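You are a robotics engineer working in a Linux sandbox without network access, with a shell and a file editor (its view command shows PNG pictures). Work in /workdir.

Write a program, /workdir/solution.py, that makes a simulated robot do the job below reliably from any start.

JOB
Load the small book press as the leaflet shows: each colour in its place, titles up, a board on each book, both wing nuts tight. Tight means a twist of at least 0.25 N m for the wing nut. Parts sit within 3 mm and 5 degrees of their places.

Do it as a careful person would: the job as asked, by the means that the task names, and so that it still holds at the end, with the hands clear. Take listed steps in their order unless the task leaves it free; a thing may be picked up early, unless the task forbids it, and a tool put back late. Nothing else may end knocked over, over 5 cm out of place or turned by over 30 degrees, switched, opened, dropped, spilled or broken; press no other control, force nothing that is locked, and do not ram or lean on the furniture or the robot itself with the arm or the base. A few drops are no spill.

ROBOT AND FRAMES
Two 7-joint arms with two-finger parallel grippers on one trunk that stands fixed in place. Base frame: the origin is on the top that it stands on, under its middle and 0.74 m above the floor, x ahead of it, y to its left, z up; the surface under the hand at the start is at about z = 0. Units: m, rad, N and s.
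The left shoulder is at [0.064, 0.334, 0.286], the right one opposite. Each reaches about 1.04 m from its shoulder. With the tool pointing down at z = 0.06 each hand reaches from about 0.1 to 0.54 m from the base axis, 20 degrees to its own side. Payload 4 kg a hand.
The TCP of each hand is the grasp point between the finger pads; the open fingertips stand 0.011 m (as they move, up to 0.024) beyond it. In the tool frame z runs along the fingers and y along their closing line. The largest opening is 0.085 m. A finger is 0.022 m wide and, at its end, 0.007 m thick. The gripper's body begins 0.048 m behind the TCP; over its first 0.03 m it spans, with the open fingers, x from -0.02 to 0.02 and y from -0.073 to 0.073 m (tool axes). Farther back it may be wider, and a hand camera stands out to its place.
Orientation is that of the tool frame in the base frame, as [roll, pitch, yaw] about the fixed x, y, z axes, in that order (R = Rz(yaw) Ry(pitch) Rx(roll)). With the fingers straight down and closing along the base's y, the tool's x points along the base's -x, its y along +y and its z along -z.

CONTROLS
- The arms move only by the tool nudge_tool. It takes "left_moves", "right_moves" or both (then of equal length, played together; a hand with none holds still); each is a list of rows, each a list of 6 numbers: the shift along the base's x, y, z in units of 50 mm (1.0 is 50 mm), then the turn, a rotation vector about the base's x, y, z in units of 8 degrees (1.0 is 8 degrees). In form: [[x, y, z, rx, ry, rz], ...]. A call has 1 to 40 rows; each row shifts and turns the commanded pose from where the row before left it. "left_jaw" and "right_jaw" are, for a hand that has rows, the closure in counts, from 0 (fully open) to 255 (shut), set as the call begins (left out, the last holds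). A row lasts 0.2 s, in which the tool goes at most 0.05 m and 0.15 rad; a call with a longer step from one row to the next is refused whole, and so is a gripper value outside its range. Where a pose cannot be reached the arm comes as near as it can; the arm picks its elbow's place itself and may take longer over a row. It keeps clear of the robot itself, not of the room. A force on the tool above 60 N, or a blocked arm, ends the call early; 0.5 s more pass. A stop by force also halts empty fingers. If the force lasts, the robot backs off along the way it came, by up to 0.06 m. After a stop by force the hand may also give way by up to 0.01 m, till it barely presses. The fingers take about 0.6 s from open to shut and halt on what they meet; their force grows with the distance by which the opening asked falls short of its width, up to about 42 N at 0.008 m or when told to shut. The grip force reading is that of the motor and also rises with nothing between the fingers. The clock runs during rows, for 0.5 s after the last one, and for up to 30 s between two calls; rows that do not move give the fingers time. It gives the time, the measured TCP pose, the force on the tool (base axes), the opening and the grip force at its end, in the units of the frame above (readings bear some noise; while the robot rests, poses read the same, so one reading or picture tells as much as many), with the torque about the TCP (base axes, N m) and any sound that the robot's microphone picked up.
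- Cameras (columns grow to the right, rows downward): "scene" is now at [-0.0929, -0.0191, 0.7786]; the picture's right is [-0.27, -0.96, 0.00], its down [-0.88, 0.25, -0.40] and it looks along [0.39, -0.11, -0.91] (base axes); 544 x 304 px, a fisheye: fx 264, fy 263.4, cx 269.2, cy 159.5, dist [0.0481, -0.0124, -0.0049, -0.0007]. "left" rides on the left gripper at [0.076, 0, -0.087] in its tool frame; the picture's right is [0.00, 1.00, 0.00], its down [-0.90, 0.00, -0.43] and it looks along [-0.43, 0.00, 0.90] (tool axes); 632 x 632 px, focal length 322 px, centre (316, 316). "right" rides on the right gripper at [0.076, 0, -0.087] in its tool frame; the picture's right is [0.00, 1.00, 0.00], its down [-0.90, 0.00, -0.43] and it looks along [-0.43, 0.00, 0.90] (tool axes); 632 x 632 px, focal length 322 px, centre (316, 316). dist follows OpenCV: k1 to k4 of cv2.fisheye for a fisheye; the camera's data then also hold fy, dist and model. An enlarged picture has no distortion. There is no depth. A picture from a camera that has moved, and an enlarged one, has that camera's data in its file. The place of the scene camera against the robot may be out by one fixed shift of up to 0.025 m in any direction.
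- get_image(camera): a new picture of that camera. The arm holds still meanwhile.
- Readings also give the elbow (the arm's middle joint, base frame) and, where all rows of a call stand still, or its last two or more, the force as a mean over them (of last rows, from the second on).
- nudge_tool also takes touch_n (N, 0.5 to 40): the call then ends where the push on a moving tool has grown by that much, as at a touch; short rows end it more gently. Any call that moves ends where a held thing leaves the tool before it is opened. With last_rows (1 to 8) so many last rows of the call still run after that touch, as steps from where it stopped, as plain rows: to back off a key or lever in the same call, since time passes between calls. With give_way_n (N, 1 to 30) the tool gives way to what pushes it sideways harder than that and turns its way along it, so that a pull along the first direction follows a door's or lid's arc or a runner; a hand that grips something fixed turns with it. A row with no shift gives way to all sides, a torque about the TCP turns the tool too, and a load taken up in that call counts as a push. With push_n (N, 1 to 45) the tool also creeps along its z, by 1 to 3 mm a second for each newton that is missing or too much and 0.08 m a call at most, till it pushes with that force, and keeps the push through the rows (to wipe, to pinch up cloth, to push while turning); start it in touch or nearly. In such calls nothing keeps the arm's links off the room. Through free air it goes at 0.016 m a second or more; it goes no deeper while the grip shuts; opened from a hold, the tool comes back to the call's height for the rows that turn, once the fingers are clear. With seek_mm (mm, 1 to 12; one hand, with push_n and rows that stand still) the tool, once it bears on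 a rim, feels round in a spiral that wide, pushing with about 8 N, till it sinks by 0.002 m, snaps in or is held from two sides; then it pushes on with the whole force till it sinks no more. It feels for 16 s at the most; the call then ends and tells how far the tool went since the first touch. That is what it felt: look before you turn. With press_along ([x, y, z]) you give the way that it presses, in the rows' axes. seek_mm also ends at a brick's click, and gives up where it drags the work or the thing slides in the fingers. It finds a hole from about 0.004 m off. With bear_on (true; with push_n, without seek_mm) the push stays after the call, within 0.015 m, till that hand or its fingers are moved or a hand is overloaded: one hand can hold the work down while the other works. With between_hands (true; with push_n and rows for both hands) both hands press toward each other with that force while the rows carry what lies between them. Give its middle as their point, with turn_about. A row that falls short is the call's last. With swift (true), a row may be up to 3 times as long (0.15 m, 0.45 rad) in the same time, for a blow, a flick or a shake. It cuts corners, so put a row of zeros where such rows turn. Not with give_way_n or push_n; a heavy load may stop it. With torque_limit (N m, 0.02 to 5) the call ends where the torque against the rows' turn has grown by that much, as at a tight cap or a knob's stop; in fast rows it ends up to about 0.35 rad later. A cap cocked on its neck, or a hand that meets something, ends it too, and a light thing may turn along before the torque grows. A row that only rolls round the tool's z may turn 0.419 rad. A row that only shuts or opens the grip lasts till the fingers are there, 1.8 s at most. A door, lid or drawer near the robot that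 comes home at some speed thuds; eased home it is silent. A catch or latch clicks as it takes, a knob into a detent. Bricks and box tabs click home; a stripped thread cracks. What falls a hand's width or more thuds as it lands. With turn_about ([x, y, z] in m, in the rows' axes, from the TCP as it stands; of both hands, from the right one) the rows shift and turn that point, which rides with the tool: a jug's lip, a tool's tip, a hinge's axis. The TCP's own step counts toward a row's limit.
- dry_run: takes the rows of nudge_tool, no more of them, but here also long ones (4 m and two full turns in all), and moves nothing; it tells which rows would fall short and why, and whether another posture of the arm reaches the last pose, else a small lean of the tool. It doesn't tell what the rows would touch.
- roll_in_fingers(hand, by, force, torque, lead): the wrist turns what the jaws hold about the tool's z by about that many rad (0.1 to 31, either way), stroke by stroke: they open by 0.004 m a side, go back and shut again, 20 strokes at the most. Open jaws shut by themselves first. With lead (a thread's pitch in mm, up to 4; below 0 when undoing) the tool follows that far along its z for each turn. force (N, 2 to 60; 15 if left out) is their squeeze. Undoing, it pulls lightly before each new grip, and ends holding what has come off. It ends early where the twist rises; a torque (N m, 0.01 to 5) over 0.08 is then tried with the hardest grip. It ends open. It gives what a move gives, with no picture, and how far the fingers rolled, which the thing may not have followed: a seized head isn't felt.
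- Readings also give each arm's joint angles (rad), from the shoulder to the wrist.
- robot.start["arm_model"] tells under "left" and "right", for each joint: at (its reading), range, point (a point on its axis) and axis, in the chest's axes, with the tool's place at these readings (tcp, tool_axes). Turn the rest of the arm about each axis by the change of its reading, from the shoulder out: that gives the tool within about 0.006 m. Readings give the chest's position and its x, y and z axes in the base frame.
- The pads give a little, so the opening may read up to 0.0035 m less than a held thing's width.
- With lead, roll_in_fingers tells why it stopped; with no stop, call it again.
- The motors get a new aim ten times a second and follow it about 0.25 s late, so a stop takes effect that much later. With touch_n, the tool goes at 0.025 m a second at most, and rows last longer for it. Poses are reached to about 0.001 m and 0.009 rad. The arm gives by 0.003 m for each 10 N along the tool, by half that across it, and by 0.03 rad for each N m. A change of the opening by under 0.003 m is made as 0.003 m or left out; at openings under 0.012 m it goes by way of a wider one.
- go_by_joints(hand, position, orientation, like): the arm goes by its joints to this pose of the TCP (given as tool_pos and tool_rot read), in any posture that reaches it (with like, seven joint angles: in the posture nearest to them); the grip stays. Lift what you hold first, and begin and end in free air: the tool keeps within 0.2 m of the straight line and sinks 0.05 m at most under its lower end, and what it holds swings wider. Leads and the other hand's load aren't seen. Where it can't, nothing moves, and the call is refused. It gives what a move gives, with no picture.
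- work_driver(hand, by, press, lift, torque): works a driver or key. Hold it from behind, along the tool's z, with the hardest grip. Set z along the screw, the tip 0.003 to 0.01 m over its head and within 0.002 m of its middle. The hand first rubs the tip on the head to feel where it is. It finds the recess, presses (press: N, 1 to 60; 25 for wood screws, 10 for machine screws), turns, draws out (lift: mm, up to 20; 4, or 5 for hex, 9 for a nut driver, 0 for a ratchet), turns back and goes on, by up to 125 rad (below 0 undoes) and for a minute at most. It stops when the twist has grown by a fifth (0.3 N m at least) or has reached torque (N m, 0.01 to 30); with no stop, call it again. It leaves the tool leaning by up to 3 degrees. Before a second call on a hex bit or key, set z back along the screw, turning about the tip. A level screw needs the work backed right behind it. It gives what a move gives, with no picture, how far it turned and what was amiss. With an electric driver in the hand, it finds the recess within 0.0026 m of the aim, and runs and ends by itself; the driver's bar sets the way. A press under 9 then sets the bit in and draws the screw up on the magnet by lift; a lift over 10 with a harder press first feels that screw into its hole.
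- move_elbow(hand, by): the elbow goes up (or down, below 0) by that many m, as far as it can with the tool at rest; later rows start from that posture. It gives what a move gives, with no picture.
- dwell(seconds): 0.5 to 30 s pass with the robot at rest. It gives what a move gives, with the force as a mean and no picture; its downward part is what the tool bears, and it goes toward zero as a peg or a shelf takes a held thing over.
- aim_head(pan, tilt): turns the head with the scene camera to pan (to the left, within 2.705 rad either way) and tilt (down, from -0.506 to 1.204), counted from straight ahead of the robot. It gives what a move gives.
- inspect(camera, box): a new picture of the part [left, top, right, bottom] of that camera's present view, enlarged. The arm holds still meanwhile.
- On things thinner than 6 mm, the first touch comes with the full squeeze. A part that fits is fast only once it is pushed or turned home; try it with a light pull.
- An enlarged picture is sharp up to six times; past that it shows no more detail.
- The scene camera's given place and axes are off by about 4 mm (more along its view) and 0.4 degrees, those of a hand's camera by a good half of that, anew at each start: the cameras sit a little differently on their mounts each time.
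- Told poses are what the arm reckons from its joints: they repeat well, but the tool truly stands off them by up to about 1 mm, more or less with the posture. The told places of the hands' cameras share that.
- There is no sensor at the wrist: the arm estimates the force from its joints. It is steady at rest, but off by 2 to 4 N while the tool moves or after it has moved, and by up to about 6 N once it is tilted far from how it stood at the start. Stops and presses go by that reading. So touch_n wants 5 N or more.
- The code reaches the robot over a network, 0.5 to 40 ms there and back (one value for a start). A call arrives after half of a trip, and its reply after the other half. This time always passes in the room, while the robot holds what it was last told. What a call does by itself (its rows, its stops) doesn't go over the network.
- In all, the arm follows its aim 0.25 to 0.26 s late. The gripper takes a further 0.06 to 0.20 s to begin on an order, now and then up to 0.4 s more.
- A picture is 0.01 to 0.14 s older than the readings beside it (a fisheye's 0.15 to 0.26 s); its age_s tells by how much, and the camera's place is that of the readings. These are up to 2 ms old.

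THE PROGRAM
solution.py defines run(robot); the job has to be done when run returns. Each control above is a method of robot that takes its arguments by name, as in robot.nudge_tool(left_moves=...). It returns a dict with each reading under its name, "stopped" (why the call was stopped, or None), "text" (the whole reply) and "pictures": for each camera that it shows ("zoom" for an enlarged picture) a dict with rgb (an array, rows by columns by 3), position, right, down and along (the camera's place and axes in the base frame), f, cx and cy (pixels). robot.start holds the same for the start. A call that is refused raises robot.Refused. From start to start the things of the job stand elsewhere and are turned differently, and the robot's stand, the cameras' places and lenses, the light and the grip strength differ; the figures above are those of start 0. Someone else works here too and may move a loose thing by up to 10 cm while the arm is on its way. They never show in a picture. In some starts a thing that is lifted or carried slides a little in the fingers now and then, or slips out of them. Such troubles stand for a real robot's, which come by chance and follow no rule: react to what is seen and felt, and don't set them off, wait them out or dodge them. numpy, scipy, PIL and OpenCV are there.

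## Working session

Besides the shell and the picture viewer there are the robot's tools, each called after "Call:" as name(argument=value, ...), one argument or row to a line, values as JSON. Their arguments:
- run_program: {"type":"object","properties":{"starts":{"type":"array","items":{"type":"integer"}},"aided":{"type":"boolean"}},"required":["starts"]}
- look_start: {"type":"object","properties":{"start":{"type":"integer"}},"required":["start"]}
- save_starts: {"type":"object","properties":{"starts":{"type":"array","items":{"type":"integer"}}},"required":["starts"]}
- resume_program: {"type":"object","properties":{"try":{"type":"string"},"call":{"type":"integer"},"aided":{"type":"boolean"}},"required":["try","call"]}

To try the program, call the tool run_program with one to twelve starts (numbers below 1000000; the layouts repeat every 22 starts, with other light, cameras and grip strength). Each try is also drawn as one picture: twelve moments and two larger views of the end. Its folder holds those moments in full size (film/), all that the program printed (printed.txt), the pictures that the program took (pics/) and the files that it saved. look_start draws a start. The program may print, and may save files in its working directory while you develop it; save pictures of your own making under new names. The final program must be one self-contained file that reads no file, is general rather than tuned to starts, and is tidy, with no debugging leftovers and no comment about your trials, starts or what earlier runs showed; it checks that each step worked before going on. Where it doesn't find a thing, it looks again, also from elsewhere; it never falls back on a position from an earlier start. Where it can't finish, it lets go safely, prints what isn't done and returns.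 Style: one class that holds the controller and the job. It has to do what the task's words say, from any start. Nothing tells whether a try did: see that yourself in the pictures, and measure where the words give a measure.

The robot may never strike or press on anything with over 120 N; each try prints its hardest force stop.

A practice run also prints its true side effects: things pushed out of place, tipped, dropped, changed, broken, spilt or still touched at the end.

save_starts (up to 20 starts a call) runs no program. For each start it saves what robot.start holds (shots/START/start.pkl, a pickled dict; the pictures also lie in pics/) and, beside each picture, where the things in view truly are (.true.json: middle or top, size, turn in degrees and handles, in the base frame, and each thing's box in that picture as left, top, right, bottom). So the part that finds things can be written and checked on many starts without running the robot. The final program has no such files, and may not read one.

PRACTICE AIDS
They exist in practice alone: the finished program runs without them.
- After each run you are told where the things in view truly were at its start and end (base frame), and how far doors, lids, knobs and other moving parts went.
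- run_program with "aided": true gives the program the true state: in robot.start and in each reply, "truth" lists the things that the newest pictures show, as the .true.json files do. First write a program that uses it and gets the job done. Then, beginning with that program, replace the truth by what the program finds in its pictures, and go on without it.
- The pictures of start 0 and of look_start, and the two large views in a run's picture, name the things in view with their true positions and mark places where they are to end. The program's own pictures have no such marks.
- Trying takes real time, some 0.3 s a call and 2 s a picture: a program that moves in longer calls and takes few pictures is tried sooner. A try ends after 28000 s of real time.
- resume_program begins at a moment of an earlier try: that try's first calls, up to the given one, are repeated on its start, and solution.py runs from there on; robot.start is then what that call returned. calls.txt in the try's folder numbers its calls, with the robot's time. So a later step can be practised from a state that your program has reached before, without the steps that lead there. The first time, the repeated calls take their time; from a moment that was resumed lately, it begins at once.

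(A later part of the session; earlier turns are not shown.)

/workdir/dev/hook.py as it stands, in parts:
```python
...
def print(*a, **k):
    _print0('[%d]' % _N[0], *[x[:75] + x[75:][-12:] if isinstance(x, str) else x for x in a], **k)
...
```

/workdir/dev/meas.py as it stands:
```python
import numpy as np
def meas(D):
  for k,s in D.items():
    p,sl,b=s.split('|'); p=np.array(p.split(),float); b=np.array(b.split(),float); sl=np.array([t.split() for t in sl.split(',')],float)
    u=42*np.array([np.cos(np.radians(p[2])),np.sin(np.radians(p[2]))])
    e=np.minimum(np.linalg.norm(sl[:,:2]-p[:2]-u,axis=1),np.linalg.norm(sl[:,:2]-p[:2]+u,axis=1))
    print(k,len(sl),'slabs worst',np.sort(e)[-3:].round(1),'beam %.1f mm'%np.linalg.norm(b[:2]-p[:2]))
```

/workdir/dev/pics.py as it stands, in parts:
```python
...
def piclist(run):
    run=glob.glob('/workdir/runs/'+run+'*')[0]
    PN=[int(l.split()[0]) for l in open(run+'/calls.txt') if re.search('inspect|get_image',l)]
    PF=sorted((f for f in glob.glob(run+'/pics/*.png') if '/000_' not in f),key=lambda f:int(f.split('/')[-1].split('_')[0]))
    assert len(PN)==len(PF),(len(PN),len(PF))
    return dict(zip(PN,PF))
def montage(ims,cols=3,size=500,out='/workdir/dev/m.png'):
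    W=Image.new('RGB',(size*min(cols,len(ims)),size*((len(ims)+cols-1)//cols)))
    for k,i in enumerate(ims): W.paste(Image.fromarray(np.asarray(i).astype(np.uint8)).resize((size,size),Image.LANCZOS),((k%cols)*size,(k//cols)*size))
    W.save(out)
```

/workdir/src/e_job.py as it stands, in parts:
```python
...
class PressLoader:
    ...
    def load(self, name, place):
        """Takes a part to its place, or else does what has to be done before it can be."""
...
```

Call:
run_program(
  starts=[204,205,206,207,208,209,210,211,212,213,214,215],
)

```text
start 204: the program ran to its end; ended at 1576 s after 793 calls; force stops 0; side effects: none; picture: runs/088_start204/film.png
truly, at the start (base frame, m): small book press middle [0.363, -0.11, 0.066], turned 59.0 degrees; miniature book middle [0.37, 0.17, 0.011], turned -88.0 degrees; pressing board middle [0.255, -0.332, 0.009], turned -88.0 degrees; miniature book middle [0.272, 0.252, 0.011], turned -93.0 degrees; pressing board middle [0.262, -0.414, 0.009], turned -85.0 degrees; miniature book middle [0.272, 0.088, 0.011], turned -89.0 degrees; pressing board middle [0.268, -0.495, 0.009], turned -83.0 degrees; miniature book middle [0.37, 0.088, 0.011], turned -88.0 degrees; pressing board middle [0.353, -0.324, 0.009], turned -88.0 degrees; miniature book middle [0.272, 0.17, 0.011], turned -93.0 degrees; pressing board middle [0.359, -0.406, 0.009], turned -85.0 degrees; miniature book middle [0.37, 0.252, 0.011], turned -89.0 degrees; pressing board middle [0.366, -0.488, 0.009], turned -83.0 degrees; press beam middle [0.442, -0.4, 0.013], turned -86.0 degrees; steel collar middle [0.45, 0.195, 0.009], turned -90.0 degrees; steel collar middle [0.45, 0.145, 0.009], turned -90.0 degrees
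truly, at the end (base frame, m): small book press middle [0.363, -0.11, 0.066], turned 59.0 degrees; miniature book middle [0.341, -0.146, 0.029], turned 59.0 degrees; pressing board middle [0.385, -0.075, 0.063], turned -121.0 degrees; pressing board middle [0.342, -0.146, 0.086], turned -121.0 degrees; miniature book middle [0.341, -0.146, 0.052], turned 59.0 degrees; pressing board middle [0.384, -0.074, 0.086], turned -121.0 degrees; pressing board middle [0.342, -0.146, 0.063], turned -121.0 degrees; miniature book middle [0.341, -0.145, 0.075], turned 59.0 degrees; pressing board middle [0.386, -0.074, 0.04], turned -121.0 degrees; miniature book middle [0.383, -0.074, 0.075], turned 59.0 degrees; pressing board middle [0.342, -0.146, 0.04], turned -121.0 degrees; press beam middle [0.363, -0.11, 0.099], turned 59.0 degrees; steel collar middle [0.415, -0.023, 0.113], turned 28.0 degrees; steel collar middle [0.31, -0.197, 0.113], turned -121.0 degrees; wing nut middle [0.31, -0.197, 0.13], turned -167.0 degrees; wing nut middle [0.415, -0.022, 0.129], turned 50.0 degrees
Setback: the blue has slid too far in the fingers.
Setback: the board is not where it was seen.
Setback: the right hand did not get to its aim (stopped in row 7 (right hand): the held thing left the tool; the commanded pose is now the measured one).
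Setback: the left hand did not get to its aim (stopped in row 7 (left hand): the held thing left the tool; the commanded pose is now the measured one).
The press is loaded and both wing nuts are tight.

start 205: the program ran to its end; ended at 1487 s after 749 calls; force stops 0; side effects: none; picture: runs/088_start205/film.png
truly, at the start (base frame, m): small book press middle [0.377, -0.128, 0.066], turned -83.0 degrees; miniature book middle [0.381, 0.148, 0.011], turned 92.0 degrees; pressing board middle [0.272, -0.328, 0.009], turned -92.0 degrees; miniature book middle [0.259, 0.232, 0.011], turned -91.0 degrees; pressing board middle [0.272, -0.41, 0.009], turned -89.0 degrees; miniature book middle [0.266, 0.068, 0.011], turned -87.0 degrees; pressing board middle [0.272, -0.492, 0.009], turned -87.0 degrees; miniature book middle [0.364, 0.072, 0.011], turned -86.0 degrees; pressing board middle [0.37, -0.328, 0.009], turned -92.0 degrees; miniature book middle [0.263, 0.15, 0.011], turned -91.0 degrees; pressing board middle [0.37, -0.41, 0.009], turned -89.0 degrees; miniature book middle [0.357, 0.236, 0.011], turned -87.0 degrees; pressing board middle [0.37, -0.492, 0.009], turned -87.0 degrees; press beam middle [0.453, -0.41, 0.013], turned -90.0 degrees; steel collar middle [0.44, 0.182, 0.009], turned -88.0 degrees; steel collar middle [0.442, 0.132, 0.009], turned -88.0 degrees
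truly, at the end (base frame, m): small book press middle [0.377, -0.128, 0.066], turned -83.0 degrees; miniature book middle [0.372, -0.085, 0.029], turned -83.0 degrees; pressing board middle [0.383, -0.17, 0.04], turned -83.0 degrees; miniature book middle [0.383, -0.17, 0.029], turned -83.0 degrees; pressing board middle [0.384, -0.169, 0.063], turned -83.0 degrees; miniature book middle [0.372, -0.085, 0.052], turned -83.0 degrees; pressing board middle [0.373, -0.085, 0.086], turned -83.0 degrees; miniature book middle [0.383, -0.169, 0.052], turned -82.0 degrees; pressing board middle [0.373, -0.086, 0.04], turned -82.0 degrees; miniature book middle [0.373, -0.085, 0.075], turned -82.0 degrees; pressing board middle [0.384, -0.17, 0.086], turned -83.0 degrees; miniature book middle [0.384, -0.169, 0.075], turned -83.0 degrees; pressing board middle [0.373, -0.085, 0.063], turned -83.0 degrees; press beam middle [0.378, -0.128, 0.099], turned 97.0 degrees; steel collar middle [0.391, -0.23, 0.113], turned -66.0 degrees; wing nut middle [0.364, -0.027, 0.13], turned 141.0 degrees
Setback: the red is not where it was seen.
Setback: the right hand did not get to its aim (stopped in row 5 (right hand): the held thing left the tool; the commanded pose is now the measured one).
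Setback: the left hand did not get to its aim (stopped in row 5 (left hand): the held thing left the tool; the commanded pose is now the measured one).
The press is loaded and both wing nuts are tight.

start 206: the program ran to its end; ended at 1153 s after 656 calls; force stops 0; side effects: none; picture: runs/088_start206/film.png
truly, at the start (base frame, m): small book press middle [0.364, -0.134, 0.066], turned -92.0 degrees; miniature book middle [0.37, 0.17, 0.011], turned -88.0 degrees; pressing board middle [0.272, -0.328, 0.009], turned -92.0 degrees; miniature book middle [0.272, 0.252, 0.011], turned -93.0 degrees; pressing board middle [0.272, -0.41, 0.009], turned -89.0 degrees; miniature book middle [0.272, 0.088, 0.011], turned -89.0 degrees; pressing board middle [0.272, -0.492, 0.009], turned -87.0 degrees; miniature book middle [0.37, 0.088, 0.011], turned -88.0 degrees; pressing board middle [0.37, -0.328, 0.009], turned -92.0 degrees; miniature book middle [0.272, 0.17, 0.011], turned -93.0 degrees; pressing board middle [0.37, -0.41, 0.009], turned -89.0 degrees; miniature book middle [0.37, 0.252, 0.011], turned -89.0 degrees; pressing board middle [0.37, -0.492, 0.009], turned -87.0 degrees; press beam middle [0.453, -0.41, 0.013], turned -90.0 degrees; steel collar middle [0.45, 0.195, 0.009], turned -90.0 degrees; steel collar middle [0.45, 0.145, 0.009], turned -90.0 degrees
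truly, at the end (base frame, m): small book press middle [0.364, -0.134, 0.066], turned -92.0 degrees; miniature book middle [0.364, -0.091, 0.029], turned -92.0 degrees; pressing board middle [0.366, -0.093, 0.063], turned -92.0 degrees; miniature book middle [0.362, -0.176, 0.029], turned -92.0 degrees; pressing board middle [0.366, -0.092, 0.086], turned -92.0 degrees; miniature book middle [0.364, -0.091, 0.052], turned -92.0 degrees; pressing board middle [0.364, -0.091, 0.04], turned -92.0 degrees; miniature book middle [0.363, -0.176, 0.052], turned -92.0 degrees; pressing board middle [0.363, -0.176, 0.063], turned -92.0 degrees; miniature book middle [0.365, -0.093, 0.075], turned -92.0 degrees; pressing board middle [0.362, -0.177, 0.04], turned -92.0 degrees; miniature book middle [0.362, -0.176, 0.075], turned -92.0 degrees; pressing board middle [0.363, -0.177, 0.086], turned -92.0 degrees; press beam middle [0.364, -0.134, 0.1], turned 88.0 degrees; steel collar middle [0.36, -0.236, 0.113], turned -122.0 degrees; wing nut middle [0.36, -0.236, 0.13], turned -98.0 degrees
The press is loaded and both wing nuts are tight.

start 207: the program ran to its end; ended at 1710 s after 852 calls; force stops 0; side effects: none; picture: runs/088_start207/film.png
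truly, at the start (base frame, m): small book press middle [0.304, -0.16, 0.066], turned 117.0 degrees; miniature book middle [0.37, 0.12, 0.011], turned -88.0 degrees; pressing board middle [0.258, -0.376, 0.009], turned -89.0 degrees; miniature book middle [0.272, 0.202, 0.011], turned -93.0 degrees; pressing board middle [0.262, -0.458, 0.009], turned -86.0 degrees; miniature book middle [0.272, 0.038, 0.011], turned -89.0 degrees; pressing board middle [0.266, -0.54, 0.009], turned -84.0 degrees; miniature book middle [0.37, 0.038, 0.011], turned -88.0 degrees; pressing board middle [0.356, -0.371, 0.009], turned -89.0 degrees; miniature book middle [0.272, 0.12, 0.011], turned -93.0 degrees; pressing board middle [0.36, -0.453, 0.009], turned -86.0 degrees; miniature book middle [0.37, 0.202, 0.011], turned -89.0 degrees; pressing board middle [0.364, -0.535, 0.009], turned -84.0 degrees; press beam middle [0.443, -0.449, 0.013], turned -87.0 degrees; steel collar middle [0.45, 0.145, 0.009], turned -90.0 degrees; steel collar middle [0.45, 0.095, 0.009], turned -90.0 degrees
truly, at the end (base frame, m): small book press middle [0.304, -0.16, 0.066], turned 118.0 degrees; miniature book middle [0.324, -0.197, 0.029], turned 118.0 degrees; pressing board middle [0.324, -0.198, 0.04], turned -63.0 degrees; pressing board middle [0.324, -0.197, 0.086], turned -63.0 degrees; miniature book middle [0.323, -0.198, 0.052], turned 117.0 degrees; pressing board middle [0.285, -0.122, 0.086], turned -62.0 degrees; miniature book middle [0.285, -0.123, 0.052], turned 117.0 degrees; pressing board middle [0.324, -0.198, 0.063], turned -63.0 degrees; miniature book middle [0.323, -0.198, 0.075], turned 118.0 degrees; pressing board middle [0.285, -0.123, 0.04], turned -63.0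 degrees; miniature book middle [0.284, -0.122, 0.075], turned 117.0 degrees; pressing board middle [0.285, -0.123, 0.063], turned -62.0 degrees; press beam middle [0.304, -0.16, 0.1], turned 117.0 degrees; steel collar middle [0.351, -0.251, 0.113], turned -123.0 degrees; steel collar middle [0.257, -0.07, 0.113], turned -123.0 degrees; wing nut middle [0.257, -0.07, 0.129], turned 65.0 degrees
Setback: the black is not where it was seen.
Setback: the right hand did not get to its aim (stopped in row 8 (right hand): the held thing left the tool; the commanded pose is now the measured one).
Setback: the left hand did not get to its aim (stopped in row 5 (left hand): the held thing left the tool; the commanded pose is now the measured one).
Setback: the left hand did not get to its aim (stopped in row 4 (left hand): the held thing left the tool; the commanded pose is now the measured one).
Setback: the nut is not in the fingers.
The press is loaded and both wing nuts are tight.

start 208: the program ran to its end; ended at 1145 s after 635 calls; force stops 0; side effects: none; picture: runs/088_start208/film.png
truly, at the start (base frame, m): small book press middle [0.375, -0.13, 0.066], turned -101.0 degrees; miniature book middle [0.37, 0.17, 0.011], turned -88.0 degrees; pressing board middle [0.256, -0.332, 0.009], turned -95.0 degrees; miniature book middle [0.272, 0.252, 0.011], turned -93.0 degrees; pressing board middle [0.252, -0.414, 0.009], turned -92.0 degrees; miniature book middle [0.272, 0.088, 0.011], turned -89.0 degrees; pressing board middle [0.248, -0.496, 0.009], turned -90.0 degrees; miniature book middle [0.37, 0.088, 0.011], turned -88.0 degrees; pressing board middle [0.353, -0.337, 0.009], turned -95.0 degrees; miniature book middle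 [0.272, 0.17, 0.011], turned -93.0 degrees; pressing board middle [0.35, -0.419, 0.009], turned -92.0 degrees; miniature book middle [0.37, 0.252, 0.011], turned -89.0 degrees; pressing board middle [0.346, -0.501, 0.009], turned -90.0 degrees; press beam middle [0.432, -0.423, 0.013], turned -93.0 degrees; steel collar middle [0.45, 0.195, 0.009], turned -90.0 degrees; steel collar middle [0.45, 0.145, 0.009], turned -90.0 degrees
truly, at the end (base frame, m): small book press middle [0.375, -0.13, 0.066], turned -101.0 degrees; miniature book middle [0.383, -0.088, 0.029], turned -101.0 degrees; pressing board middle [0.368, -0.171, 0.063], turned -101.0 degrees; miniature book middle [0.368, -0.172, 0.029], turned -100.0 degrees; pressing board middle [0.368, -0.172, 0.086], turned -101.0 degrees; miniature book middle [0.384, -0.089, 0.052], turned -101.0 degrees; pressing board middle [0.383, -0.088, 0.086], turned -100.0 degrees; miniature book middle [0.368, -0.172, 0.052], turned -101.0 degrees; pressing board middle [0.383, -0.089, 0.04], turned -100.0 degrees; miniature book middle [0.384, -0.088, 0.075], turned -101.0 degrees; pressing board middle [0.383, -0.089, 0.063], turned -100.0 degrees; miniature book middle [0.367, -0.171, 0.075], turned -101.0 degrees; pressing board middle [0.368, -0.172, 0.04], turned -101.0 degrees; press beam middle [0.376, -0.13, 0.099], turned 79.0 degrees; steel collar middle [0.356, -0.23, 0.113], turned -131.0 degrees; wing nut middle [0.394, -0.03, 0.129], turned 122.0 degrees
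The press is loaded and both wing nuts are tight.

start 209: the program ran to its end; ended at 1377 s after 725 calls; force stops 0; side effects: none; picture: runs/088_start209/film.png
truly, at the start (base frame, m): small book press middle [0.339, -0.132, 0.066], turned 28.0 degrees; miniature book middle [0.349, 0.156, 0.011], turned -87.0 degrees; pressing board middle [0.253, -0.31, 0.009], turned -95.0 degrees; miniature book middle [0.25, 0.237, 0.011], turned -92.0 degrees; pressing board middle [0.249, -0.392, 0.009], turned -92.0 degrees; miniature book middle [0.252, 0.073, 0.011], turned -88.0 degrees; pressing board middle [0.245, -0.474, 0.009], turned -90.0 degrees; miniature book middle [0.35, 0.074, 0.011], turned -87.0 degrees; pressing board middle [0.351, -0.315, 0.009], turned -95.0 degrees; miniature book middle [0.251, 0.155, 0.011], turned -92.0 degrees; pressing board middle [0.347, -0.397, 0.009], turned -92.0 degrees; miniature book middle [0.348, 0.238, 0.011], turned -88.0 degrees; pressing board middle [0.343, -0.479, 0.009], turned -90.0 degrees; press beam middle [0.43, -0.401, 0.013], turned -93.0 degrees; steel collar middle [0.429, 0.182, 0.009], turned -89.0 degrees; steel collar middle [0.429, 0.132, 0.009], turned -89.0 degrees
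truly, at the end (base frame, m): small book press middle [0.339, -0.131, 0.066], turned 28.0 degrees; miniature book middle [0.301, -0.15, 0.029], turned 27.0 degrees; pressing board middle [0.375, -0.111, 0.086], turned 28.0 degrees; miniature book middle [0.376, -0.112, 0.029], turned 28.0 degrees; pressing board middle [0.301, -0.151, 0.04], turned 28.0 degrees; miniature book middle [0.302, -0.15, 0.052], turned 28.0 degrees; pressing board middle [0.375, -0.113, 0.04], turned 29.0 degrees; miniature book middle [0.376, -0.111, 0.052], turned 28.0 degrees; pressing board middle [0.376, -0.112, 0.063], turned 28.0 degrees; miniature book middle [0.301, -0.151, 0.075], turned 28.0 degrees; pressing board middle [0.302, -0.151, 0.063], turned 28.0 degrees; miniature book middle [0.376, -0.112, 0.075], turned 27.0 degrees; pressing board middle [0.301, -0.151, 0.086], turned 28.0 degrees; press beam middle [0.339, -0.131, 0.099], turned 28.0 degrees; steel collar middle [0.429, -0.085, 0.113], turned -122.0 degrees; steel collar middle [0.248, -0.178, 0.113], turned -122.0 degrees
Setback: the yellow is not where it was seen.
The press is loaded and both wing nuts are tight.

start 210: the program ran to its end; ended at 1284 s after 686 calls; force stops 0; side effects: none; picture: runs/088_start210/film.png
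truly, at the start (base frame, m): small book press middle [0.322, -0.137, 0.066], turned -144.0 degrees; miniature book middle [0.352, 0.161, 0.011], turned -89.0 degrees; pressing board middle [0.272, -0.328, 0.009], turned -92.0 degrees; miniature book middle [0.256, 0.245, 0.011], turned -94.0 degrees; pressing board middle [0.272, -0.41, 0.009], turned -89.0 degrees; miniature book middle [0.253, 0.081, 0.011], turned -90.0 degrees; pressing board middle [0.272, -0.492, 0.009], turned -87.0 degrees; miniature book middle [0.351, 0.079, 0.011], turned -89.0 degrees; pressing board middle [0.37, -0.328, 0.009], turned -92.0 degrees; miniature book middle [0.254, 0.163, 0.011], turned -94.0 degrees; pressing board middle [0.37, -0.41, 0.009], turned -89.0 degrees; miniature book middle [0.354, 0.243, 0.011], turned -90.0 degrees; pressing board middle [0.37, -0.492, 0.009], turned -87.0 degrees; press beam middle [0.453, -0.41, 0.013], turned -90.0 degrees; steel collar middle [0.433, 0.184, 0.009], turned -91.0 degrees; steel collar middle [0.432, 0.134, 0.009], turned -91.0 degrees
truly, at the end (base frame, m): small book press middle [0.321, -0.137, 0.066], turned -144.0 degrees; miniature book middle [0.356, -0.113, 0.029], turned -145.0 degrees; pressing board middle [0.287, -0.162, 0.04], turned 36.0 degrees; pressing board middle [0.356, -0.113, 0.086], turned 35.0 degrees; miniature book middle [0.355, -0.113, 0.052], turned -144.0 degrees; pressing board middle [0.287, -0.163, 0.086], turned 36.0 degrees; miniature book middle [0.288, -0.162, 0.052], turned -144.0 degrees; pressing board middle [0.288, -0.163, 0.063], turned 36.0 degrees; miniature book middle [0.356, -0.113, 0.075], turned -144.0 degrees; pressing board middle [0.357, -0.113, 0.04], turned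 36.0 degrees; miniature book middle [0.288, -0.162, 0.075], turned -144.0 degrees; pressing board middle [0.356, -0.113, 0.063], turned 36.0 degrees; press beam middle [0.322, -0.137, 0.099], turned 36.0 degrees; steel collar middle [0.238, -0.197, 0.113], turned -155.0 degrees; steel collar middle [0.404, -0.079, 0.113], turned -115.0 degrees; wing nut middle [0.239, -0.196, 0.129], turned -133.0 degrees
Setback: the left hand did not get to its aim (stopped in row 4 (left hand): the held thing left the tool; the commanded pose is now the measured one).
Setback: the nut is not where it was seen.
The press is loaded and both wing nuts are tight.

start 211: the program ran to its end; ended at 1464 s after 760 calls; force stops 0; side effects: none; picture: runs/088_start211/film.png
truly, at the start (base frame, m): small book press middle [0.375, -0.134, 0.066], turned -86.0 degrees; miniature book middle [0.356, 0.157, 0.011], turned -86.0 degrees; pressing board middle [0.26, -0.333, 0.009], turned -96.0 degrees; miniature book middle [0.255, 0.235, 0.011], turned -91.0 degrees; pressing board middle [0.255, -0.415, 0.009], turned -93.0 degrees; miniature book middle [0.261, 0.071, 0.011], turned -87.0 degrees; pressing board middle [0.249, -0.497, 0.009], turned -91.0 degrees; miniature book middle [0.359, 0.075, 0.011], turned -86.0 degrees; pressing board middle [0.358, -0.34, 0.009], turned -96.0 degrees; miniature book middle [0.258, 0.153, 0.011], turned -91.0 degrees; pressing board middle [0.353, -0.421, 0.009], turned -93.0 degrees; miniature book middle [0.353, 0.239, 0.011], turned -87.0 degrees; pressing board middle [0.347, -0.503, 0.009], turned -91.0 degrees; press beam middle [0.435, -0.427, 0.013], turned -94.0 degrees; steel collar middle [0.435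, 0.184, 0.009], turned -88.0 degrees; steel collar middle [0.437, 0.134, 0.009], turned -88.0 degrees
truly, at the end (base frame, m): small book press middle [0.375, -0.134, 0.066], turned -86.0 degrees; miniature book middle [0.371, -0.092, 0.029], turned -86.0 degrees; pressing board middle [0.372, -0.091, 0.086], turned -86.0 degrees; miniature book middle [0.377, -0.176, 0.029], turned -86.0 degrees; pressing board middle [0.378, -0.175, 0.086], turned -86.0 degrees; miniature book middle [0.372, -0.091, 0.052], turned -86.0 degrees; pressing board middle [0.378, -0.176, 0.063], turned -87.0 degrees; miniature book middle [0.378, -0.175, 0.052], turned -87.0 degrees; pressing board middle [0.373, -0.091, 0.04], turned -86.0 degrees; miniature book middle [0.372, -0.092, 0.075], turned -87.0 degrees; pressing board middle [0.378, -0.176, 0.04], turned -86.0 degrees; miniature book middle [0.377, -0.176, 0.075], turned -87.0 degrees; pressing board middle [0.373, -0.092, 0.063], turned -87.0 degrees; press beam middle [0.375, -0.134, 0.1], turned 94.0 degrees; steel collar middle [0.381, -0.236, 0.113], turned -115.0 degrees; wing nut middle [0.368, -0.032, 0.13], turned 157.0 degrees
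Setback: the black is not where it was seen.
Setback: the left hand did not get to its aim (stopped in row 5 (left hand): the held thing left the tool; the commanded pose is now the measured one).
Setback: the right hand did not get to its aim (stopped in row 5 (right hand): the held thing left the tool; the commanded pose is now the measured one).
Setback: the right hand did not get to its aim (stopped in row 22 (right hand): the held thing left the tool; the commanded pose is now the measured one).
The press is loaded and both wing nuts are tight.

start 212: the program ran to its end; ended at 1543 s after 803 calls; force stops 0; side effects: none; picture: runs/088_start212/film.png
truly, at the start (base frame, m): small book press middle [0.311, -0.128, 0.066], turned -30.0 degrees; miniature book middle [0.361, 0.161, 0.011], turned -91.0 degrees; pressing board middle [0.261, -0.322, 0.009], turned -97.0 degrees; miniature book middle [0.267, 0.247, 0.011], turned -96.0 degrees; pressing board middle [0.254, -0.404, 0.009], turned -94.0 degrees; miniature book middle [0.26, 0.084, 0.011], turned -92.0 degrees; pressing board middle [0.247, -0.486, 0.009], turned -92.0 degrees; miniature book middle [0.357, 0.079, 0.011], turned -91.0 degrees; pressing board middle [0.358, -0.33, 0.009], turned -97.0 degrees; miniature book middle [0.263, 0.166, 0.011], turned -96.0 degrees; pressing board middle [0.351, -0.412, 0.009], turned -94.0 degrees; miniature book middle [0.365, 0.243, 0.011], turned -92.0 degrees; pressing board middle [0.345, -0.494, 0.009], turned -92.0 degrees; press beam middle [0.434, -0.419, 0.013], turned -95.0 degrees; steel collar middle [0.442, 0.183, 0.009], turned -93.0 degrees; steel collar middle [0.44, 0.133, 0.009], turned -93.0 degrees
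truly, at the end (base frame, m): small book press middle [0.311, -0.128, 0.066], turned -29.0 degrees; miniature book middle [0.275, -0.107, 0.029], turned -30.0 degrees; pressing board middle [0.275, -0.107, 0.063], turned -29.0 degrees; miniature book middle [0.348, -0.149, 0.029], turned -29.0 degrees; pressing board middle [0.348, -0.148, 0.086], turned -29.0 degrees; miniature book middle [0.275, -0.107, 0.052], turned -29.0 degrees; pressing board middle [0.274, -0.107, 0.086], turned -29.0 degrees; miniature book middle [0.348, -0.148, 0.052], turned -29.0 degrees; pressing board middle [0.275, -0.106, 0.04], turned -29.0 degrees; miniature book middle [0.274, -0.108, 0.075], turned -29.0 degrees; pressing board middle [0.348, -0.148, 0.063], turned -29.0 degrees; miniature book middle [0.348, -0.148, 0.075], turned -29.0 degrees; pressing board middle [0.349, -0.149, 0.04], turned -29.0 degrees; press beam middle [0.311, -0.128, 0.1], turned -30.0 degrees; steel collar middle [0.399, -0.178, 0.113], turned -132.0 degrees; steel collar middle [0.223, -0.077, 0.113], turned -122.0 degrees
Setback: the left hand did not get to its aim (stopped in row 5 (left hand): the held thing left the tool; the commanded pose is now the measured one).
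Setback: the left hand did not get to its aim (stopped in row 4 (left hand): the held thing left the tool; the commanded pose is now the measured one).
The press is loaded and both wing nuts are tight.

start 213: the program ran to its end; ended at 1537 s after 772 calls; force stops 0; side effects: none; picture: runs/088_start213/film.png
truly, at the start (base frame, m): small book press middle [0.329, -0.069, 0.066], turned 25.0 degrees; miniature book middle [0.351, 0.202, 0.011], turned -88.0 degrees; pressing board middle [0.26, -0.281, 0.009], turned -95.0 degrees; miniature book middle [0.254, 0.284, 0.011], turned -93.0 degrees; pressing board middle [0.256, -0.363, 0.009], turned -92.0 degrees; miniature book middle [0.253, 0.12, 0.011], turned -89.0 degrees; pressing board middle [0.252, -0.445, 0.009], turned -90.0 degrees; miniature book middle [0.351, 0.12, 0.011], turned -88.0 degrees; pressing board middle [0.358, -0.286, 0.009], turned -95.0 degrees; miniature book middle [0.253, 0.202, 0.011], turned -93.0 degrees; pressing board middle [0.354, -0.368, 0.009], turned -92.0 degrees; miniature book middle [0.352, 0.284, 0.011], turned -89.0 degrees; pressing board middle [0.35, -0.45, 0.009], turned -90.0 degrees; press beam middle [0.437, -0.372, 0.013], turned -93.0 degrees; steel collar middle [0.432, 0.226, 0.009], turned -90.0 degrees; steel collar middle [0.431, 0.176, 0.009], turned -90.0 degrees
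truly, at the end (base frame, m): small book press middle [0.329, -0.069, 0.066], turned 25.0 degrees; miniature book middle [0.291, -0.087, 0.029], turned 25.0 degrees; pressing board middle [0.368, -0.052, 0.063], turned 25.0 degrees; miniature book middle [0.367, -0.052, 0.029], turned 25.0 degrees; pressing board middle [0.367, -0.05, 0.086], turned 25.0 degrees; miniature book middle [0.29, -0.086, 0.052], turned 25.0 degrees; pressing board middle [0.291, -0.086, 0.086], turned 25.0 degrees; miniature book middle [0.37, -0.053, 0.052], turned 25.0 degrees; pressing board middle [0.291, -0.086, 0.04], turned 25.0 degrees; miniature book middle [0.291, -0.085, 0.075], turned 25.0 degrees; pressing board middle [0.291, -0.087, 0.063], turned 25.0 degrees; miniature book middle [0.368, -0.05, 0.075], turned 25.0 degrees; pressing board middle [0.369, -0.052, 0.04], turned 25.0 degrees; press beam middle [0.33, -0.069, 0.099], turned 25.0 degrees; steel collar middle [0.421, -0.025, 0.113], turned -95.0 degrees; steel collar middle [0.237, -0.112, 0.113], turned -126.0 degrees
Setback: the black did not come down on its stack.
Setback: the black did not come down on its stack.
Setback: the board is not where it was seen.
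The press is loaded and both wing nuts are tight.

start 214: the program ran to its end; ended at 1291 s after 693 calls; force stops 0; side effects: none; picture: runs/088_start214/film.png
truly, at the start (base frame, m): small book press middle [0.372, -0.116, 0.066], turned -85.0 degrees; miniature book middle [0.37, 0.17, 0.011], turned -88.0 degrees; pressing board middle [0.255, -0.332, 0.009], turned -93.0 degrees; miniature book middle [0.272, 0.252, 0.011], turned -93.0 degrees; pressing board middle [0.253, -0.414, 0.009], turned -90.0 degrees; miniature book middle [0.272, 0.088, 0.011], turned -89.0 degrees; pressing board middle [0.251, -0.496, 0.009], turned -88.0 degrees; miniature book middle [0.37, 0.088, 0.011], turned -88.0 degrees; pressing board middle [0.353, -0.334, 0.009], turned -93.0 degrees; miniature book middle [0.272, 0.17, 0.011], turned -93.0 degrees; pressing board middle [0.351, -0.416, 0.009], turned -90.0 degrees; miniature book middle [0.37, 0.252, 0.011], turned -89.0 degrees; pressing board middle [0.349, -0.498, 0.009], turned -88.0 degrees; press beam middle [0.434, -0.418, 0.013], turned -91.0 degrees; steel collar middle [0.45, 0.195, 0.009], turned -90.0 degrees; steel collar middle [0.45, 0.145, 0.009], turned -90.0 degrees
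truly, at the end (base frame, m): small book press middle [0.372, -0.116, 0.066], turned -85.0 degrees; miniature book middle [0.369, -0.074, 0.029], turned -85.0 degrees; pressing board middle [0.377, -0.158, 0.086], turned -84.0 degrees; miniature book middle [0.377, -0.159, 0.029], turned -85.0 degrees; pressing board middle [0.376, -0.157, 0.063], turned -85.0 degrees; miniature book middle [0.369, -0.075, 0.052], turned -85.0 degrees; pressing board middle [0.37, -0.073, 0.086], turned -84.0 degrees; miniature book middle [0.378, -0.158, 0.052], turned -85.0 degrees; pressing board middle [0.368, -0.074, 0.04], turned -84.0 degrees; miniature book middle [0.369, -0.073, 0.075], turned -85.0 degrees; pressing board middle [0.377, -0.157, 0.04], turned -85.0 degrees; miniature book middle [0.377, -0.159, 0.075], turned -85.0 degrees; pressing board middle [0.369, -0.073, 0.063], turned -85.0 degrees; press beam middle [0.373, -0.116, 0.1], turned 95.0 degrees; steel collar middle [0.382, -0.218, 0.113], turned -115.0 degrees; wing nut middle [0.363, -0.014, 0.129], turned 57.0 degrees
Setback: the left hand did not get to its aim (stopped in row 5 (left hand): the held thing left the tool; the commanded pose is now the measured one).
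Setback: the board is not where it was seen.
The press is loaded and both wing nuts are tight.

start 215: the program ran to its end; ended at 1440 s after 750 calls; force stops 0; side effects: none; picture: runs/088_start215/film.png
truly, at the start (base frame, m): small book press middle [0.353, -0.144, 0.066], turned -173.0 degrees; miniature book middle [0.35, 0.162, 0.011], turned -87.0 degrees; pressing board middle [0.258, -0.329, 0.009], turned -92.0 degrees; miniature book middle [0.251, 0.243, 0.011], turned -92.0 degrees; pressing board middle [0.258, -0.411, 0.009], turned -89.0 degrees; miniature book middle [0.253, 0.079, 0.011], turned -88.0 degrees; pressing board middle [0.259, -0.493, 0.009], turned -87.0 degrees; miniature book middle [0.351, 0.081, 0.011], turned -87.0 degrees; pressing board middle [0.356, -0.328, 0.009], turned -92.0 degrees; miniature book middle [0.252, 0.161, 0.011], turned -92.0 degrees; pressing board middle [0.356, -0.41, 0.009], turned -89.0 degrees; miniature book middle [0.349, 0.244, 0.011], turned -88.0 degrees; pressing board middle [0.357, -0.492, 0.009], turned -87.0 degrees; press beam middle [0.439, -0.41, 0.013], turned -90.0 degrees; steel collar middle [0.43, 0.189, 0.009], turned -89.0 degrees; steel collar middle [0.431, 0.139, 0.009], turned -89.0 degrees
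truly, at the end (base frame, m): small book press middle [0.353, -0.144, 0.066], turned -173.0 degrees; miniature book middle [0.395, -0.139, 0.029], turned -173.0 degrees; pressing board middle [0.395, -0.139, 0.086], turned 7.0 degrees; pressing board middle [0.312, -0.149, 0.086], turned 7.0 degrees; miniature book middle [0.395, -0.139, 0.052], turned -174.0 degrees; pressing board middle [0.396, -0.14, 0.04], turned -173.0 degrees; miniature book middle [0.313, -0.149, 0.052], turned -173.0 degrees; pressing board middle [0.312, -0.149, 0.04], turned 7.0 degrees; miniature book middle [0.395, -0.139, 0.075], turned -173.0 degrees; pressing board middle [0.312, -0.149, 0.063], turned 7.0 degrees; miniature book middle [0.311, -0.148, 0.075], turned -173.0 degrees; pressing board middle [0.396, -0.139, 0.063], turned 7.0 degrees; press beam middle [0.354, -0.144, 0.1], turned 7.0 degrees; steel collar middle [0.251, -0.156, 0.113], turned -143.0 degrees; steel collar middle [0.455, -0.132, 0.113], turned -112.0 degrees; wing nut middle [0.252, -0.157, 0.129], turned -155.0 degrees
Setback: the right hand did not get to its aim (stopped in row 6 (right hand): the held thing left the tool; the commanded pose is now the measured one).
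Setback: the left hand did not get to its aim (stopped in row 4 (left hand): the held thing left the tool; the commanded pose is now the measured one).
Setback: the nut is not where it was seen.
The press is loaded and both wing nuts are tight.
```

```bash
cd /workdir && python3 - <<'E'
import sys; sys.path.insert(0,'dev')
from meas import meas
meas({
204:"363 -110 59|341 -146,385 -75,342 -146,341 -146,384 -74,342 -146,341 -145,386 -74,383 -74,342 -146|363 -110",
205:"377 -128 -83|372 -85,383 -170,383 -170,384 -169,372 -85,373 -85,383 -169,373 -86,373 -85,384 -170,384 -169,373 -85|378 -128",
206:"364 -134 -92|364 -91,366 -93,362 -176,366 -92,364 -91,364 -91,363 -176,363 -176,365 -93,362 -177,362 -176,363 -177|364 -134",
207:"304 -160 117.5|324 -197,324 -198,324 -197,323 -198,285 -122,285 -123,324 -198,323 -198,285 -123,284 -122,285 -123|304 -160",
208:"375 -130 -101|383 -88,368 -171,368 -172,368 -172,384 -89,383 -88,368 -172,383 -89,384 -88,383 -89,367 -171,368 -172|376 -130",
209:"339 -131 28|301 -150,375 -111,376 -112,301 -151,302 -150,375 -113,376 -111,376 -112,301 -151,302 -151,376 -112,301 -151|339 -131",
210:"321 -137 -144|356 -113,287 -162,356 -113,355 -113,287 -163,288 -162,288 -163,356 -113,357 -113,288 -162,356 -113|322 -137",
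211:"375 -134 -86|371 -92,372 -91,377 -176,378 -175,372 -91,378 -176,378 -175,373 -91,372 -92,378 -176,377 -176,373 -92|375 -134",
212:"311 -128 -29.5|275 -107,275 -107,348 -149,348 -148,275 -107,274 -107,348 -148,275 -106,274 -108,348 -148,348 -148,349 -149|311 -128",
213:"329 -69 25|291 -87,368 -52,367 -52,367 -50,290 -86,291 -86,370 -53,291 -86,291 -85,291 -87,368 -50,369 -52|330 -69",
214:"372 -116 -85|369 -74,377 -158,377 -159,376 -157,369 -75,370 -73,378 -158,368 -74,369 -73,377 -157,377 -159,369 -73|373 -116",
215:"353 -144 -173|395 -139,395 -139,312 -149,395 -139,396 -140,313 -149,312 -149,395 -139,312 -149,311 -148,396 -139|354 -144",
})
E
ls runs/088_start213 runs/088_start213/pics | head -20; cat runs/088_start213/printed.txt; cat dev/pics.py; grep -c . runs/088_start213/calls.txt
```

```text
204 10 slabs worst [1.1 1.4 1.6] beam 0.0 mm
205 12 slabs worst [1.9 2.  2. ] beam 1.0 mm
206 12 slabs worst [1.8 1.8 1.8] beam 0.0 mm
207 11 slabs worst [1. 1. 1.] beam 0.0 mm
208 12 slabs worst [1.3 1.3 1.3] beam 1.0 mm
209 12 slabs worst [1.1 1.2 2. ] beam 0.0 mm
210 11 slabs worst [1.3 1.6 2.1] beam 1.0 mm
211 12 slabs worst [1.1 1.1 1.4] beam 0.0 mm
212 12 slabs worst [0.8 1.4 1.5] beam 0.0 mm
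213 12 slabs worst [1.8 2.1 3.4] beam 1.0 mm
214 12 slabs worst [1.8 2.  2.3] beam 1.0 mm
215 11 slabs worst [1.3 1.7 1.7] beam 1.0 mm
runs/088_start213:
calls.txt
film
film.png
pics
printed.txt
solution.py

runs/088_start213/pics:
000_left.json
000_left.png
000_right.json
000_right.png
000_scene.json
000_scene.png
005_left.json
005_left.png
011_zoom.json
011_zoom.png
013_zoom.json
Setback: the black did not come down on its stack.
Setback: the black did not come down on its stack.
Setback: the board is not where it was seen.
The press is loaded and both wing nuts are tight.
"""helpers: pictures of a run without hook, by call number"""
import glob,json,re,numpy as np,cv2
from PIL import Image
def piclist(run):
    run=glob.glob('/workdir/runs/'+run+'*')[0]
    PN=[int(l.split()[0]) for l in open(run+'/calls.txt') if re.search('inspect|get_image',l)]
    PF=sorted((f for f in glob.glob(run+'/pics/*.png') if '/000_' not in f),key=lambda f:int(f.split('/')[-1].split('_')[0]))
    assert len(PN)==len(PF),(len(PN),len(PF))
    return dict(zip(PN,PF))
def montage(ims,cols=3,size=500,out='/workdir/dev/m.png'):
    W=Image.new('RGB',(size*min(cols,len(ims)),size*((len(ims)+cols-1)//cols)))
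    for k,i in enumerate(ims): W.paste(Image.fromarray(np.asarray(i).astype(np.uint8)).resize((size,size),Image.LANCZOS),((k%cols)*size,(k//cols)*size))
    W.save(out)
772
```

```bash
cd /workdir && sed -n 120,345p runs/088_start213/calls.txt | awk '{printf "%s:%s:%s ",$1,$2,substr($4,1,3)} END{print ""}'; python3 - <<'E'
import sys,json; sys.path.insert(0,'dev')
from pics import *
P=piclist('088_start213')
for n,f in P.items():
    if 120<n<400:
        j=json.load(open(f[:-3]+'json')); print(n,f.split('/')[-1],np.round(j['position'],3),round(j['f']))
E
```

```text
120:224.3:nud 121:226.0:nud 122:227.3:nud 123:228.8:nud 124:231.2:nud 125:231.2:ins 126:236.2:nud 127:238.0:go_ 128:238.0:dry 129:244.9:nud 130:245.8:nud 131:250.3:nud 132:250.3:ins 133:251.3:nud 134:255.7:nud 135:255.7:ins 136:257.1:nud 137:262.6:nud 138:262.6:get 139:263.5:nud 140:268.9:nud 141:268.9:ins 142:269.8:nud 143:271.7:nud 144:272.9:nud 145:274.4:nud 146:275.7:nud 147:277.2:nud 148:279.0:nud 149:279.0:ins 150:280.1:dry 151:284.8:nud 152:285.7:nud 153:290.2:nud 154:290.2:ins 155:291.2:nud 156:295.6:nud 157:295.6:ins 158:297.2:nud 159:302.7:nud 160:302.7:get 161:303.7:nud 162:309.0:nud 163:309.0:ins 164:310.0:nud 165:311.9:nud 166:313.0:nud 167:314.5:nud 168:315.8:nud 169:317.3:nud 170:319.4:nud 171:319.4:ins 172:323.4:nud 173:325.5:go_ 174:325.5:dry 175:327.4:nud 176:328.3:nud 177:332.8:nud 178:332.9:ins 179:333.8:nud 180:338.1:nud 181:338.1:ins 182:339.7:nud 183:345.4:nud 184:345.4:get 185:346.5:nud 186:351.4:nud 187:351.4:ins 188:354.3:nud 189:356.0:nud 190:357.5:nud 191:359.0:nud 192:361.1:nud 193:361.1:ins 194:361.4:dry 195:365.9:nud 196:366.9:nud 197:371.4:nud 198:371.4:ins 199:372.4:nud 200:376.7:nud 201:376.7:ins 202:378.2:nud 203:383.9:nud 204:383.9:get 205:385.0:nud 206:389.9:nud 207:389.9:ins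 208:393.2:nud 209:394.9:nud 210:396.2:nud 211:397.7:nud 212:399.8:nud 213:399.8:ins 214:404.1:nud 215:404.1:dry 216:408.1:nud 217:409.0:nud 218:413.7:nud 219:413.7:ins 220:415.3:nud 221:419.6:nud 222:419.6:ins 223:421.8:nud 224:427.5:nud 225:427.5:get 226:428.5:nud 227:433.2:nud 228:433.2:ins 229:436.6:nud 230:438.3:nud 231:440.0:nud 232:441.5:nud 233:443.4:nud 234:443.4:ins 235:444.1:dry 236:448.2:nud 237:449.1:nud 238:453.9:nud 239:453.9:ins 240:455.5:nud 241:459.8:nud 242:459.8:ins 243:461.9:nud 244:467.4:nud 245:467.4:get 246:470.5:nud 247:475.2:nud 248:475.2:ins 249:478.5:nud 250:480.5:nud 251:485.6:nud 252:486.5:nud 253:492.0:nud 254:497.5:nud 255:498.8:nud 256:500.5:nud 257:501.6:nud 258:503.1:nud 259:506.0:nud 260:506.0:ins 261:510.9:nud 262:510.9:ins 263:515.9:nud 264:515.9:ins 265:532.5:nud 266:532.6:ins 267:537.3:nud 268:537.3:ins 269:551.0:nud 270:551.0:ins 271:555.7:nud 272:555.7:ins 273:560.4:nud 274:560.4:ins 275:562.3:nud 276:562.3:ins 277:564.3:nud 278:564.3:ins 279:565.0:dry 280:570.3:nud 281:571.2:nud 282:575.9:nud 283:575.9:ins 284:577.4:nud 285:581.7:nud 286:581.7:ins 287:583.6:nud 288:589.1:nud 289:589.1:get 290:592.0:nud 291:596.8:nud 292:596.8:ins 293:599.9:nud 294:602.1:nud 295:603.2:nud 296:605.4:nud 297:610.5:nud 298:611.4:nud 299:616.9:nud 300:622.3:nud 301:623.6:nud 302:625.5:nud 303:626.6:nud 304:628.1:nud 305:631.0:nud 306:631.0:ins 307:635.9:nud 308:635.9:ins 309:640.7:nud 310:640.7:ins 311:660.4:nud 312:660.5:ins 313:665.2:nud 314:665.2:ins 315:677.8:nud 316:677.9:ins 317:682.6:nud 318:682.6:ins 319:687.3:nud 320:687.3:ins 321:689.2:nud 322:689.2:ins 323:697.4:nud 324:697.4:ins 325:702.2:nud 326:702.2:ins 327:706.9:nud 328:706.9:ins 329:710.5:nud 330:710.5:ins 331:711.2:dry 332:716.1:nud 333:717.0:nud 334:719.3:nud 335:719.3:ins 336:720.5:nud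 337:721.8:nud 338:725.5:nud 339:729.2:nud 340:729.3:ins 341:734.0:nud 342:734.0:ins 343:738.7:nud 344:738.7:ins 345:750.5:nud 
125 153_zoom.png [ 0.382 -0.048  0.278] 532
132 162_zoom.png [0.212 0.12  0.197] 1117
135 165_zoom.png [0.211 0.12  0.127] 764
138 168_left.png [ 0.307 -0.124  0.287] 322
141 172_zoom.png [ 0.308 -0.124  0.174] 950
149 181_zoom.png [ 0.291 -0.086  0.277] 514
154 186_zoom.png [0.24  0.116 0.176] 1255
157 190_zoom.png [0.239 0.116 0.106] 862
160 193_left.png [ 0.413 -0.153  0.266] 322
163 196_zoom.png [ 0.414 -0.152  0.154] 1210
171 205_zoom.png [ 0.369 -0.05   0.277] 521
178 213_zoom.png [ 0.464 -0.371  0.172] 1196
181 216_zoom.png [ 0.465 -0.371  0.104] 820
184 219_right.png [0.245 0.013 0.266] 322
187 223_zoom.png [0.243 0.013 0.165] 1142
193 229_zoom.png [ 0.309 -0.086  0.277] 503
198 235_zoom.png [ 0.37  -0.291  0.172] 1196
201 238_zoom.png [ 0.37  -0.291  0.104] 820
204 241_right.png [0.321 0.047 0.268] 322
207 245_zoom.png [0.32  0.05  0.163] 1130
213 251_zoom.png [ 0.381 -0.048  0.277] 527
219 258_zoom.png [0.246 0.113 0.17 ] 959
222 261_zoom.png [0.246 0.113 0.1  ] 624
225 264_left.png [ 0.37  -0.051  0.266] 322
228 267_zoom.png [ 0.372 -0.048  0.169] 820
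234 274_zoom.png [ 0.293 -0.099  0.278] 669
239 279_zoom.png [0.352 0.207 0.182] 997
242 283_zoom.png [0.352 0.206 0.111] 643
245 286_left.png [ 0.436 -0.021  0.277] 322
248 289_zoom.png [ 0.441 -0.02   0.174] 813
260 302_zoom.png [0.286 0.212 0.278] 417
262 304_zoom.png [0.446 0.265 0.278] 468
264 307_zoom.png [0.314 0.371 0.277] 434
266 309_zoom.png [0.412 0.355 0.277] 1356
268 311_zoom.png [0.382 0.194 0.278] 1432
270 314_zoom.png [ 0.232 -0.073  0.276] 415
272 316_zoom.png [ 0.38  -0.149  0.278] 381
274 318_zoom.png [0.368 0.017 0.277] 422
276 320_zoom.png [ 0.375 -0.056  0.278] 535
278 322_zoom.png [ 0.298 -0.093  0.278] 588
283 327_zoom.png [0.352 0.207 0.181] 997
286 331_zoom.png [0.351 0.206 0.11 ] 635
289 334_left.png [ 0.433 -0.02   0.277] 322
292 337_zoom.png [ 0.438 -0.016  0.175] 800
306 352_zoom.png [0.286 0.213 0.278] 417
308 354_zoom.png [0.444 0.268 0.277] 466
310 356_zoom.png [0.312 0.372 0.278] 436
312 359_zoom.png [0.412 0.356 0.276] 1374
314 361_zoom.png [0.383 0.194 0.278] 1432
316 363_zoom.png [ 0.232 -0.073  0.278] 417
318 365_zoom.png [ 0.381 -0.148  0.278] 381
320 367_zoom.png [0.368 0.018 0.278] 424
322 369_zoom.png [ 0.374 -0.056  0.278] 535
324 372_zoom.png [ 0.271 -0.064  0.278] 547
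326 374_zoom.png [ 0.426 -0.126  0.277] 616
328 376_zoom.png [0.398 0.039 0.278] 678
330 378_zoom.png [ 0.297 -0.094  0.278] 588
335 383_zoom.png [ 0.416 -0.156  0.229] 1210
340 388_zoom.png [ 0.39  -0.168  0.278] 458
342 390_zoom.png [ 0.454 -0.012  0.278] 417
344 393_zoom.png [ 0.288 -0.042  0.278] 456
346 395_zoom.png [0.353 0.04  0.277] 1287
348 397_zoom.png [ 0.464 -0.082  0.277] 1142
351 400_zoom.png [ 0.234 -0.073  0.278] 415
353 402_zoom.png [ 0.382 -0.149  0.277] 379
355 404_zoom.png [0.368 0.017 0.278] 424
357 406_zoom.png [ 0.298 -0.094  0.277] 588
362 412_zoom.png [ 0.417 -0.152  0.228] 1210
365 415_zoom.png [ 0.413 -0.153  0.158] 820
368 418_left.png [ 0.412 -0.15   0.265] 322
371 421_zoom.png [ 0.414 -0.151  0.164] 1142
377 427_zoom.png [ 0.368 -0.05   0.278] 519
382 432_zoom.png [0.352 0.207 0.181] 997
385 436_zoom.png [0.351 0.208 0.11 ] 635
388 439_left.png [ 0.435 -0.02   0.276] 322
391 442_zoom.png [ 0.436 -0.02   0.181] 833
399 450_zoom.png [ 0.37  -0.063  0.278] 538
```

View /workdir/runs/088_start213/film.png

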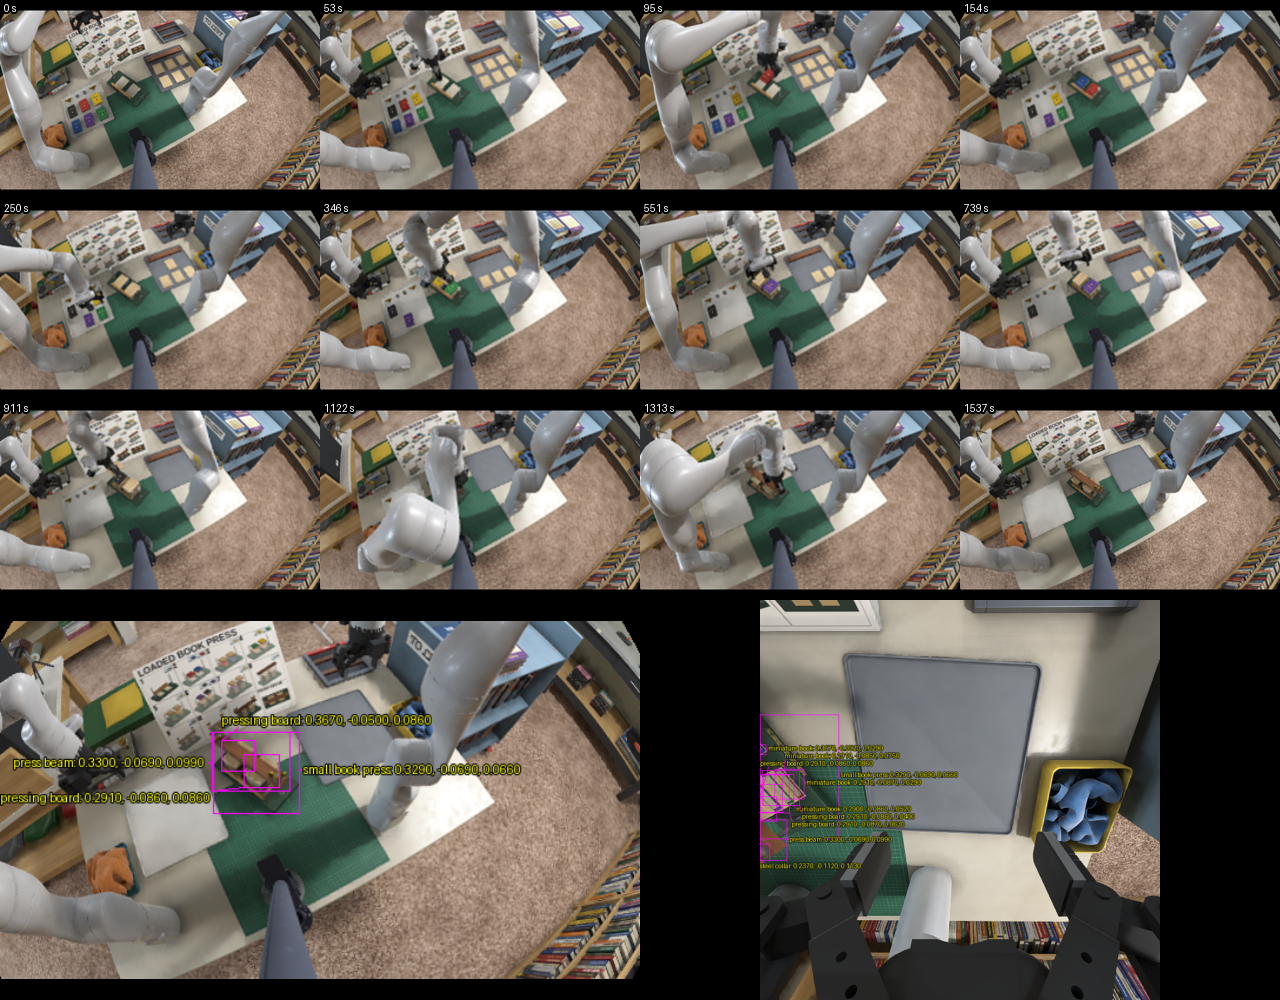

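```bash
cd /workdir && python3 - <<'E'
import sys,json; sys.path.insert(0,'dev')
from pics import *
P=piclist('088_start213')
montage([Image.open(P[n]).convert('RGB') for n in (245,248,276,289,292,322,388,391,399)],3,520)
E
```

```text
(no output)
```

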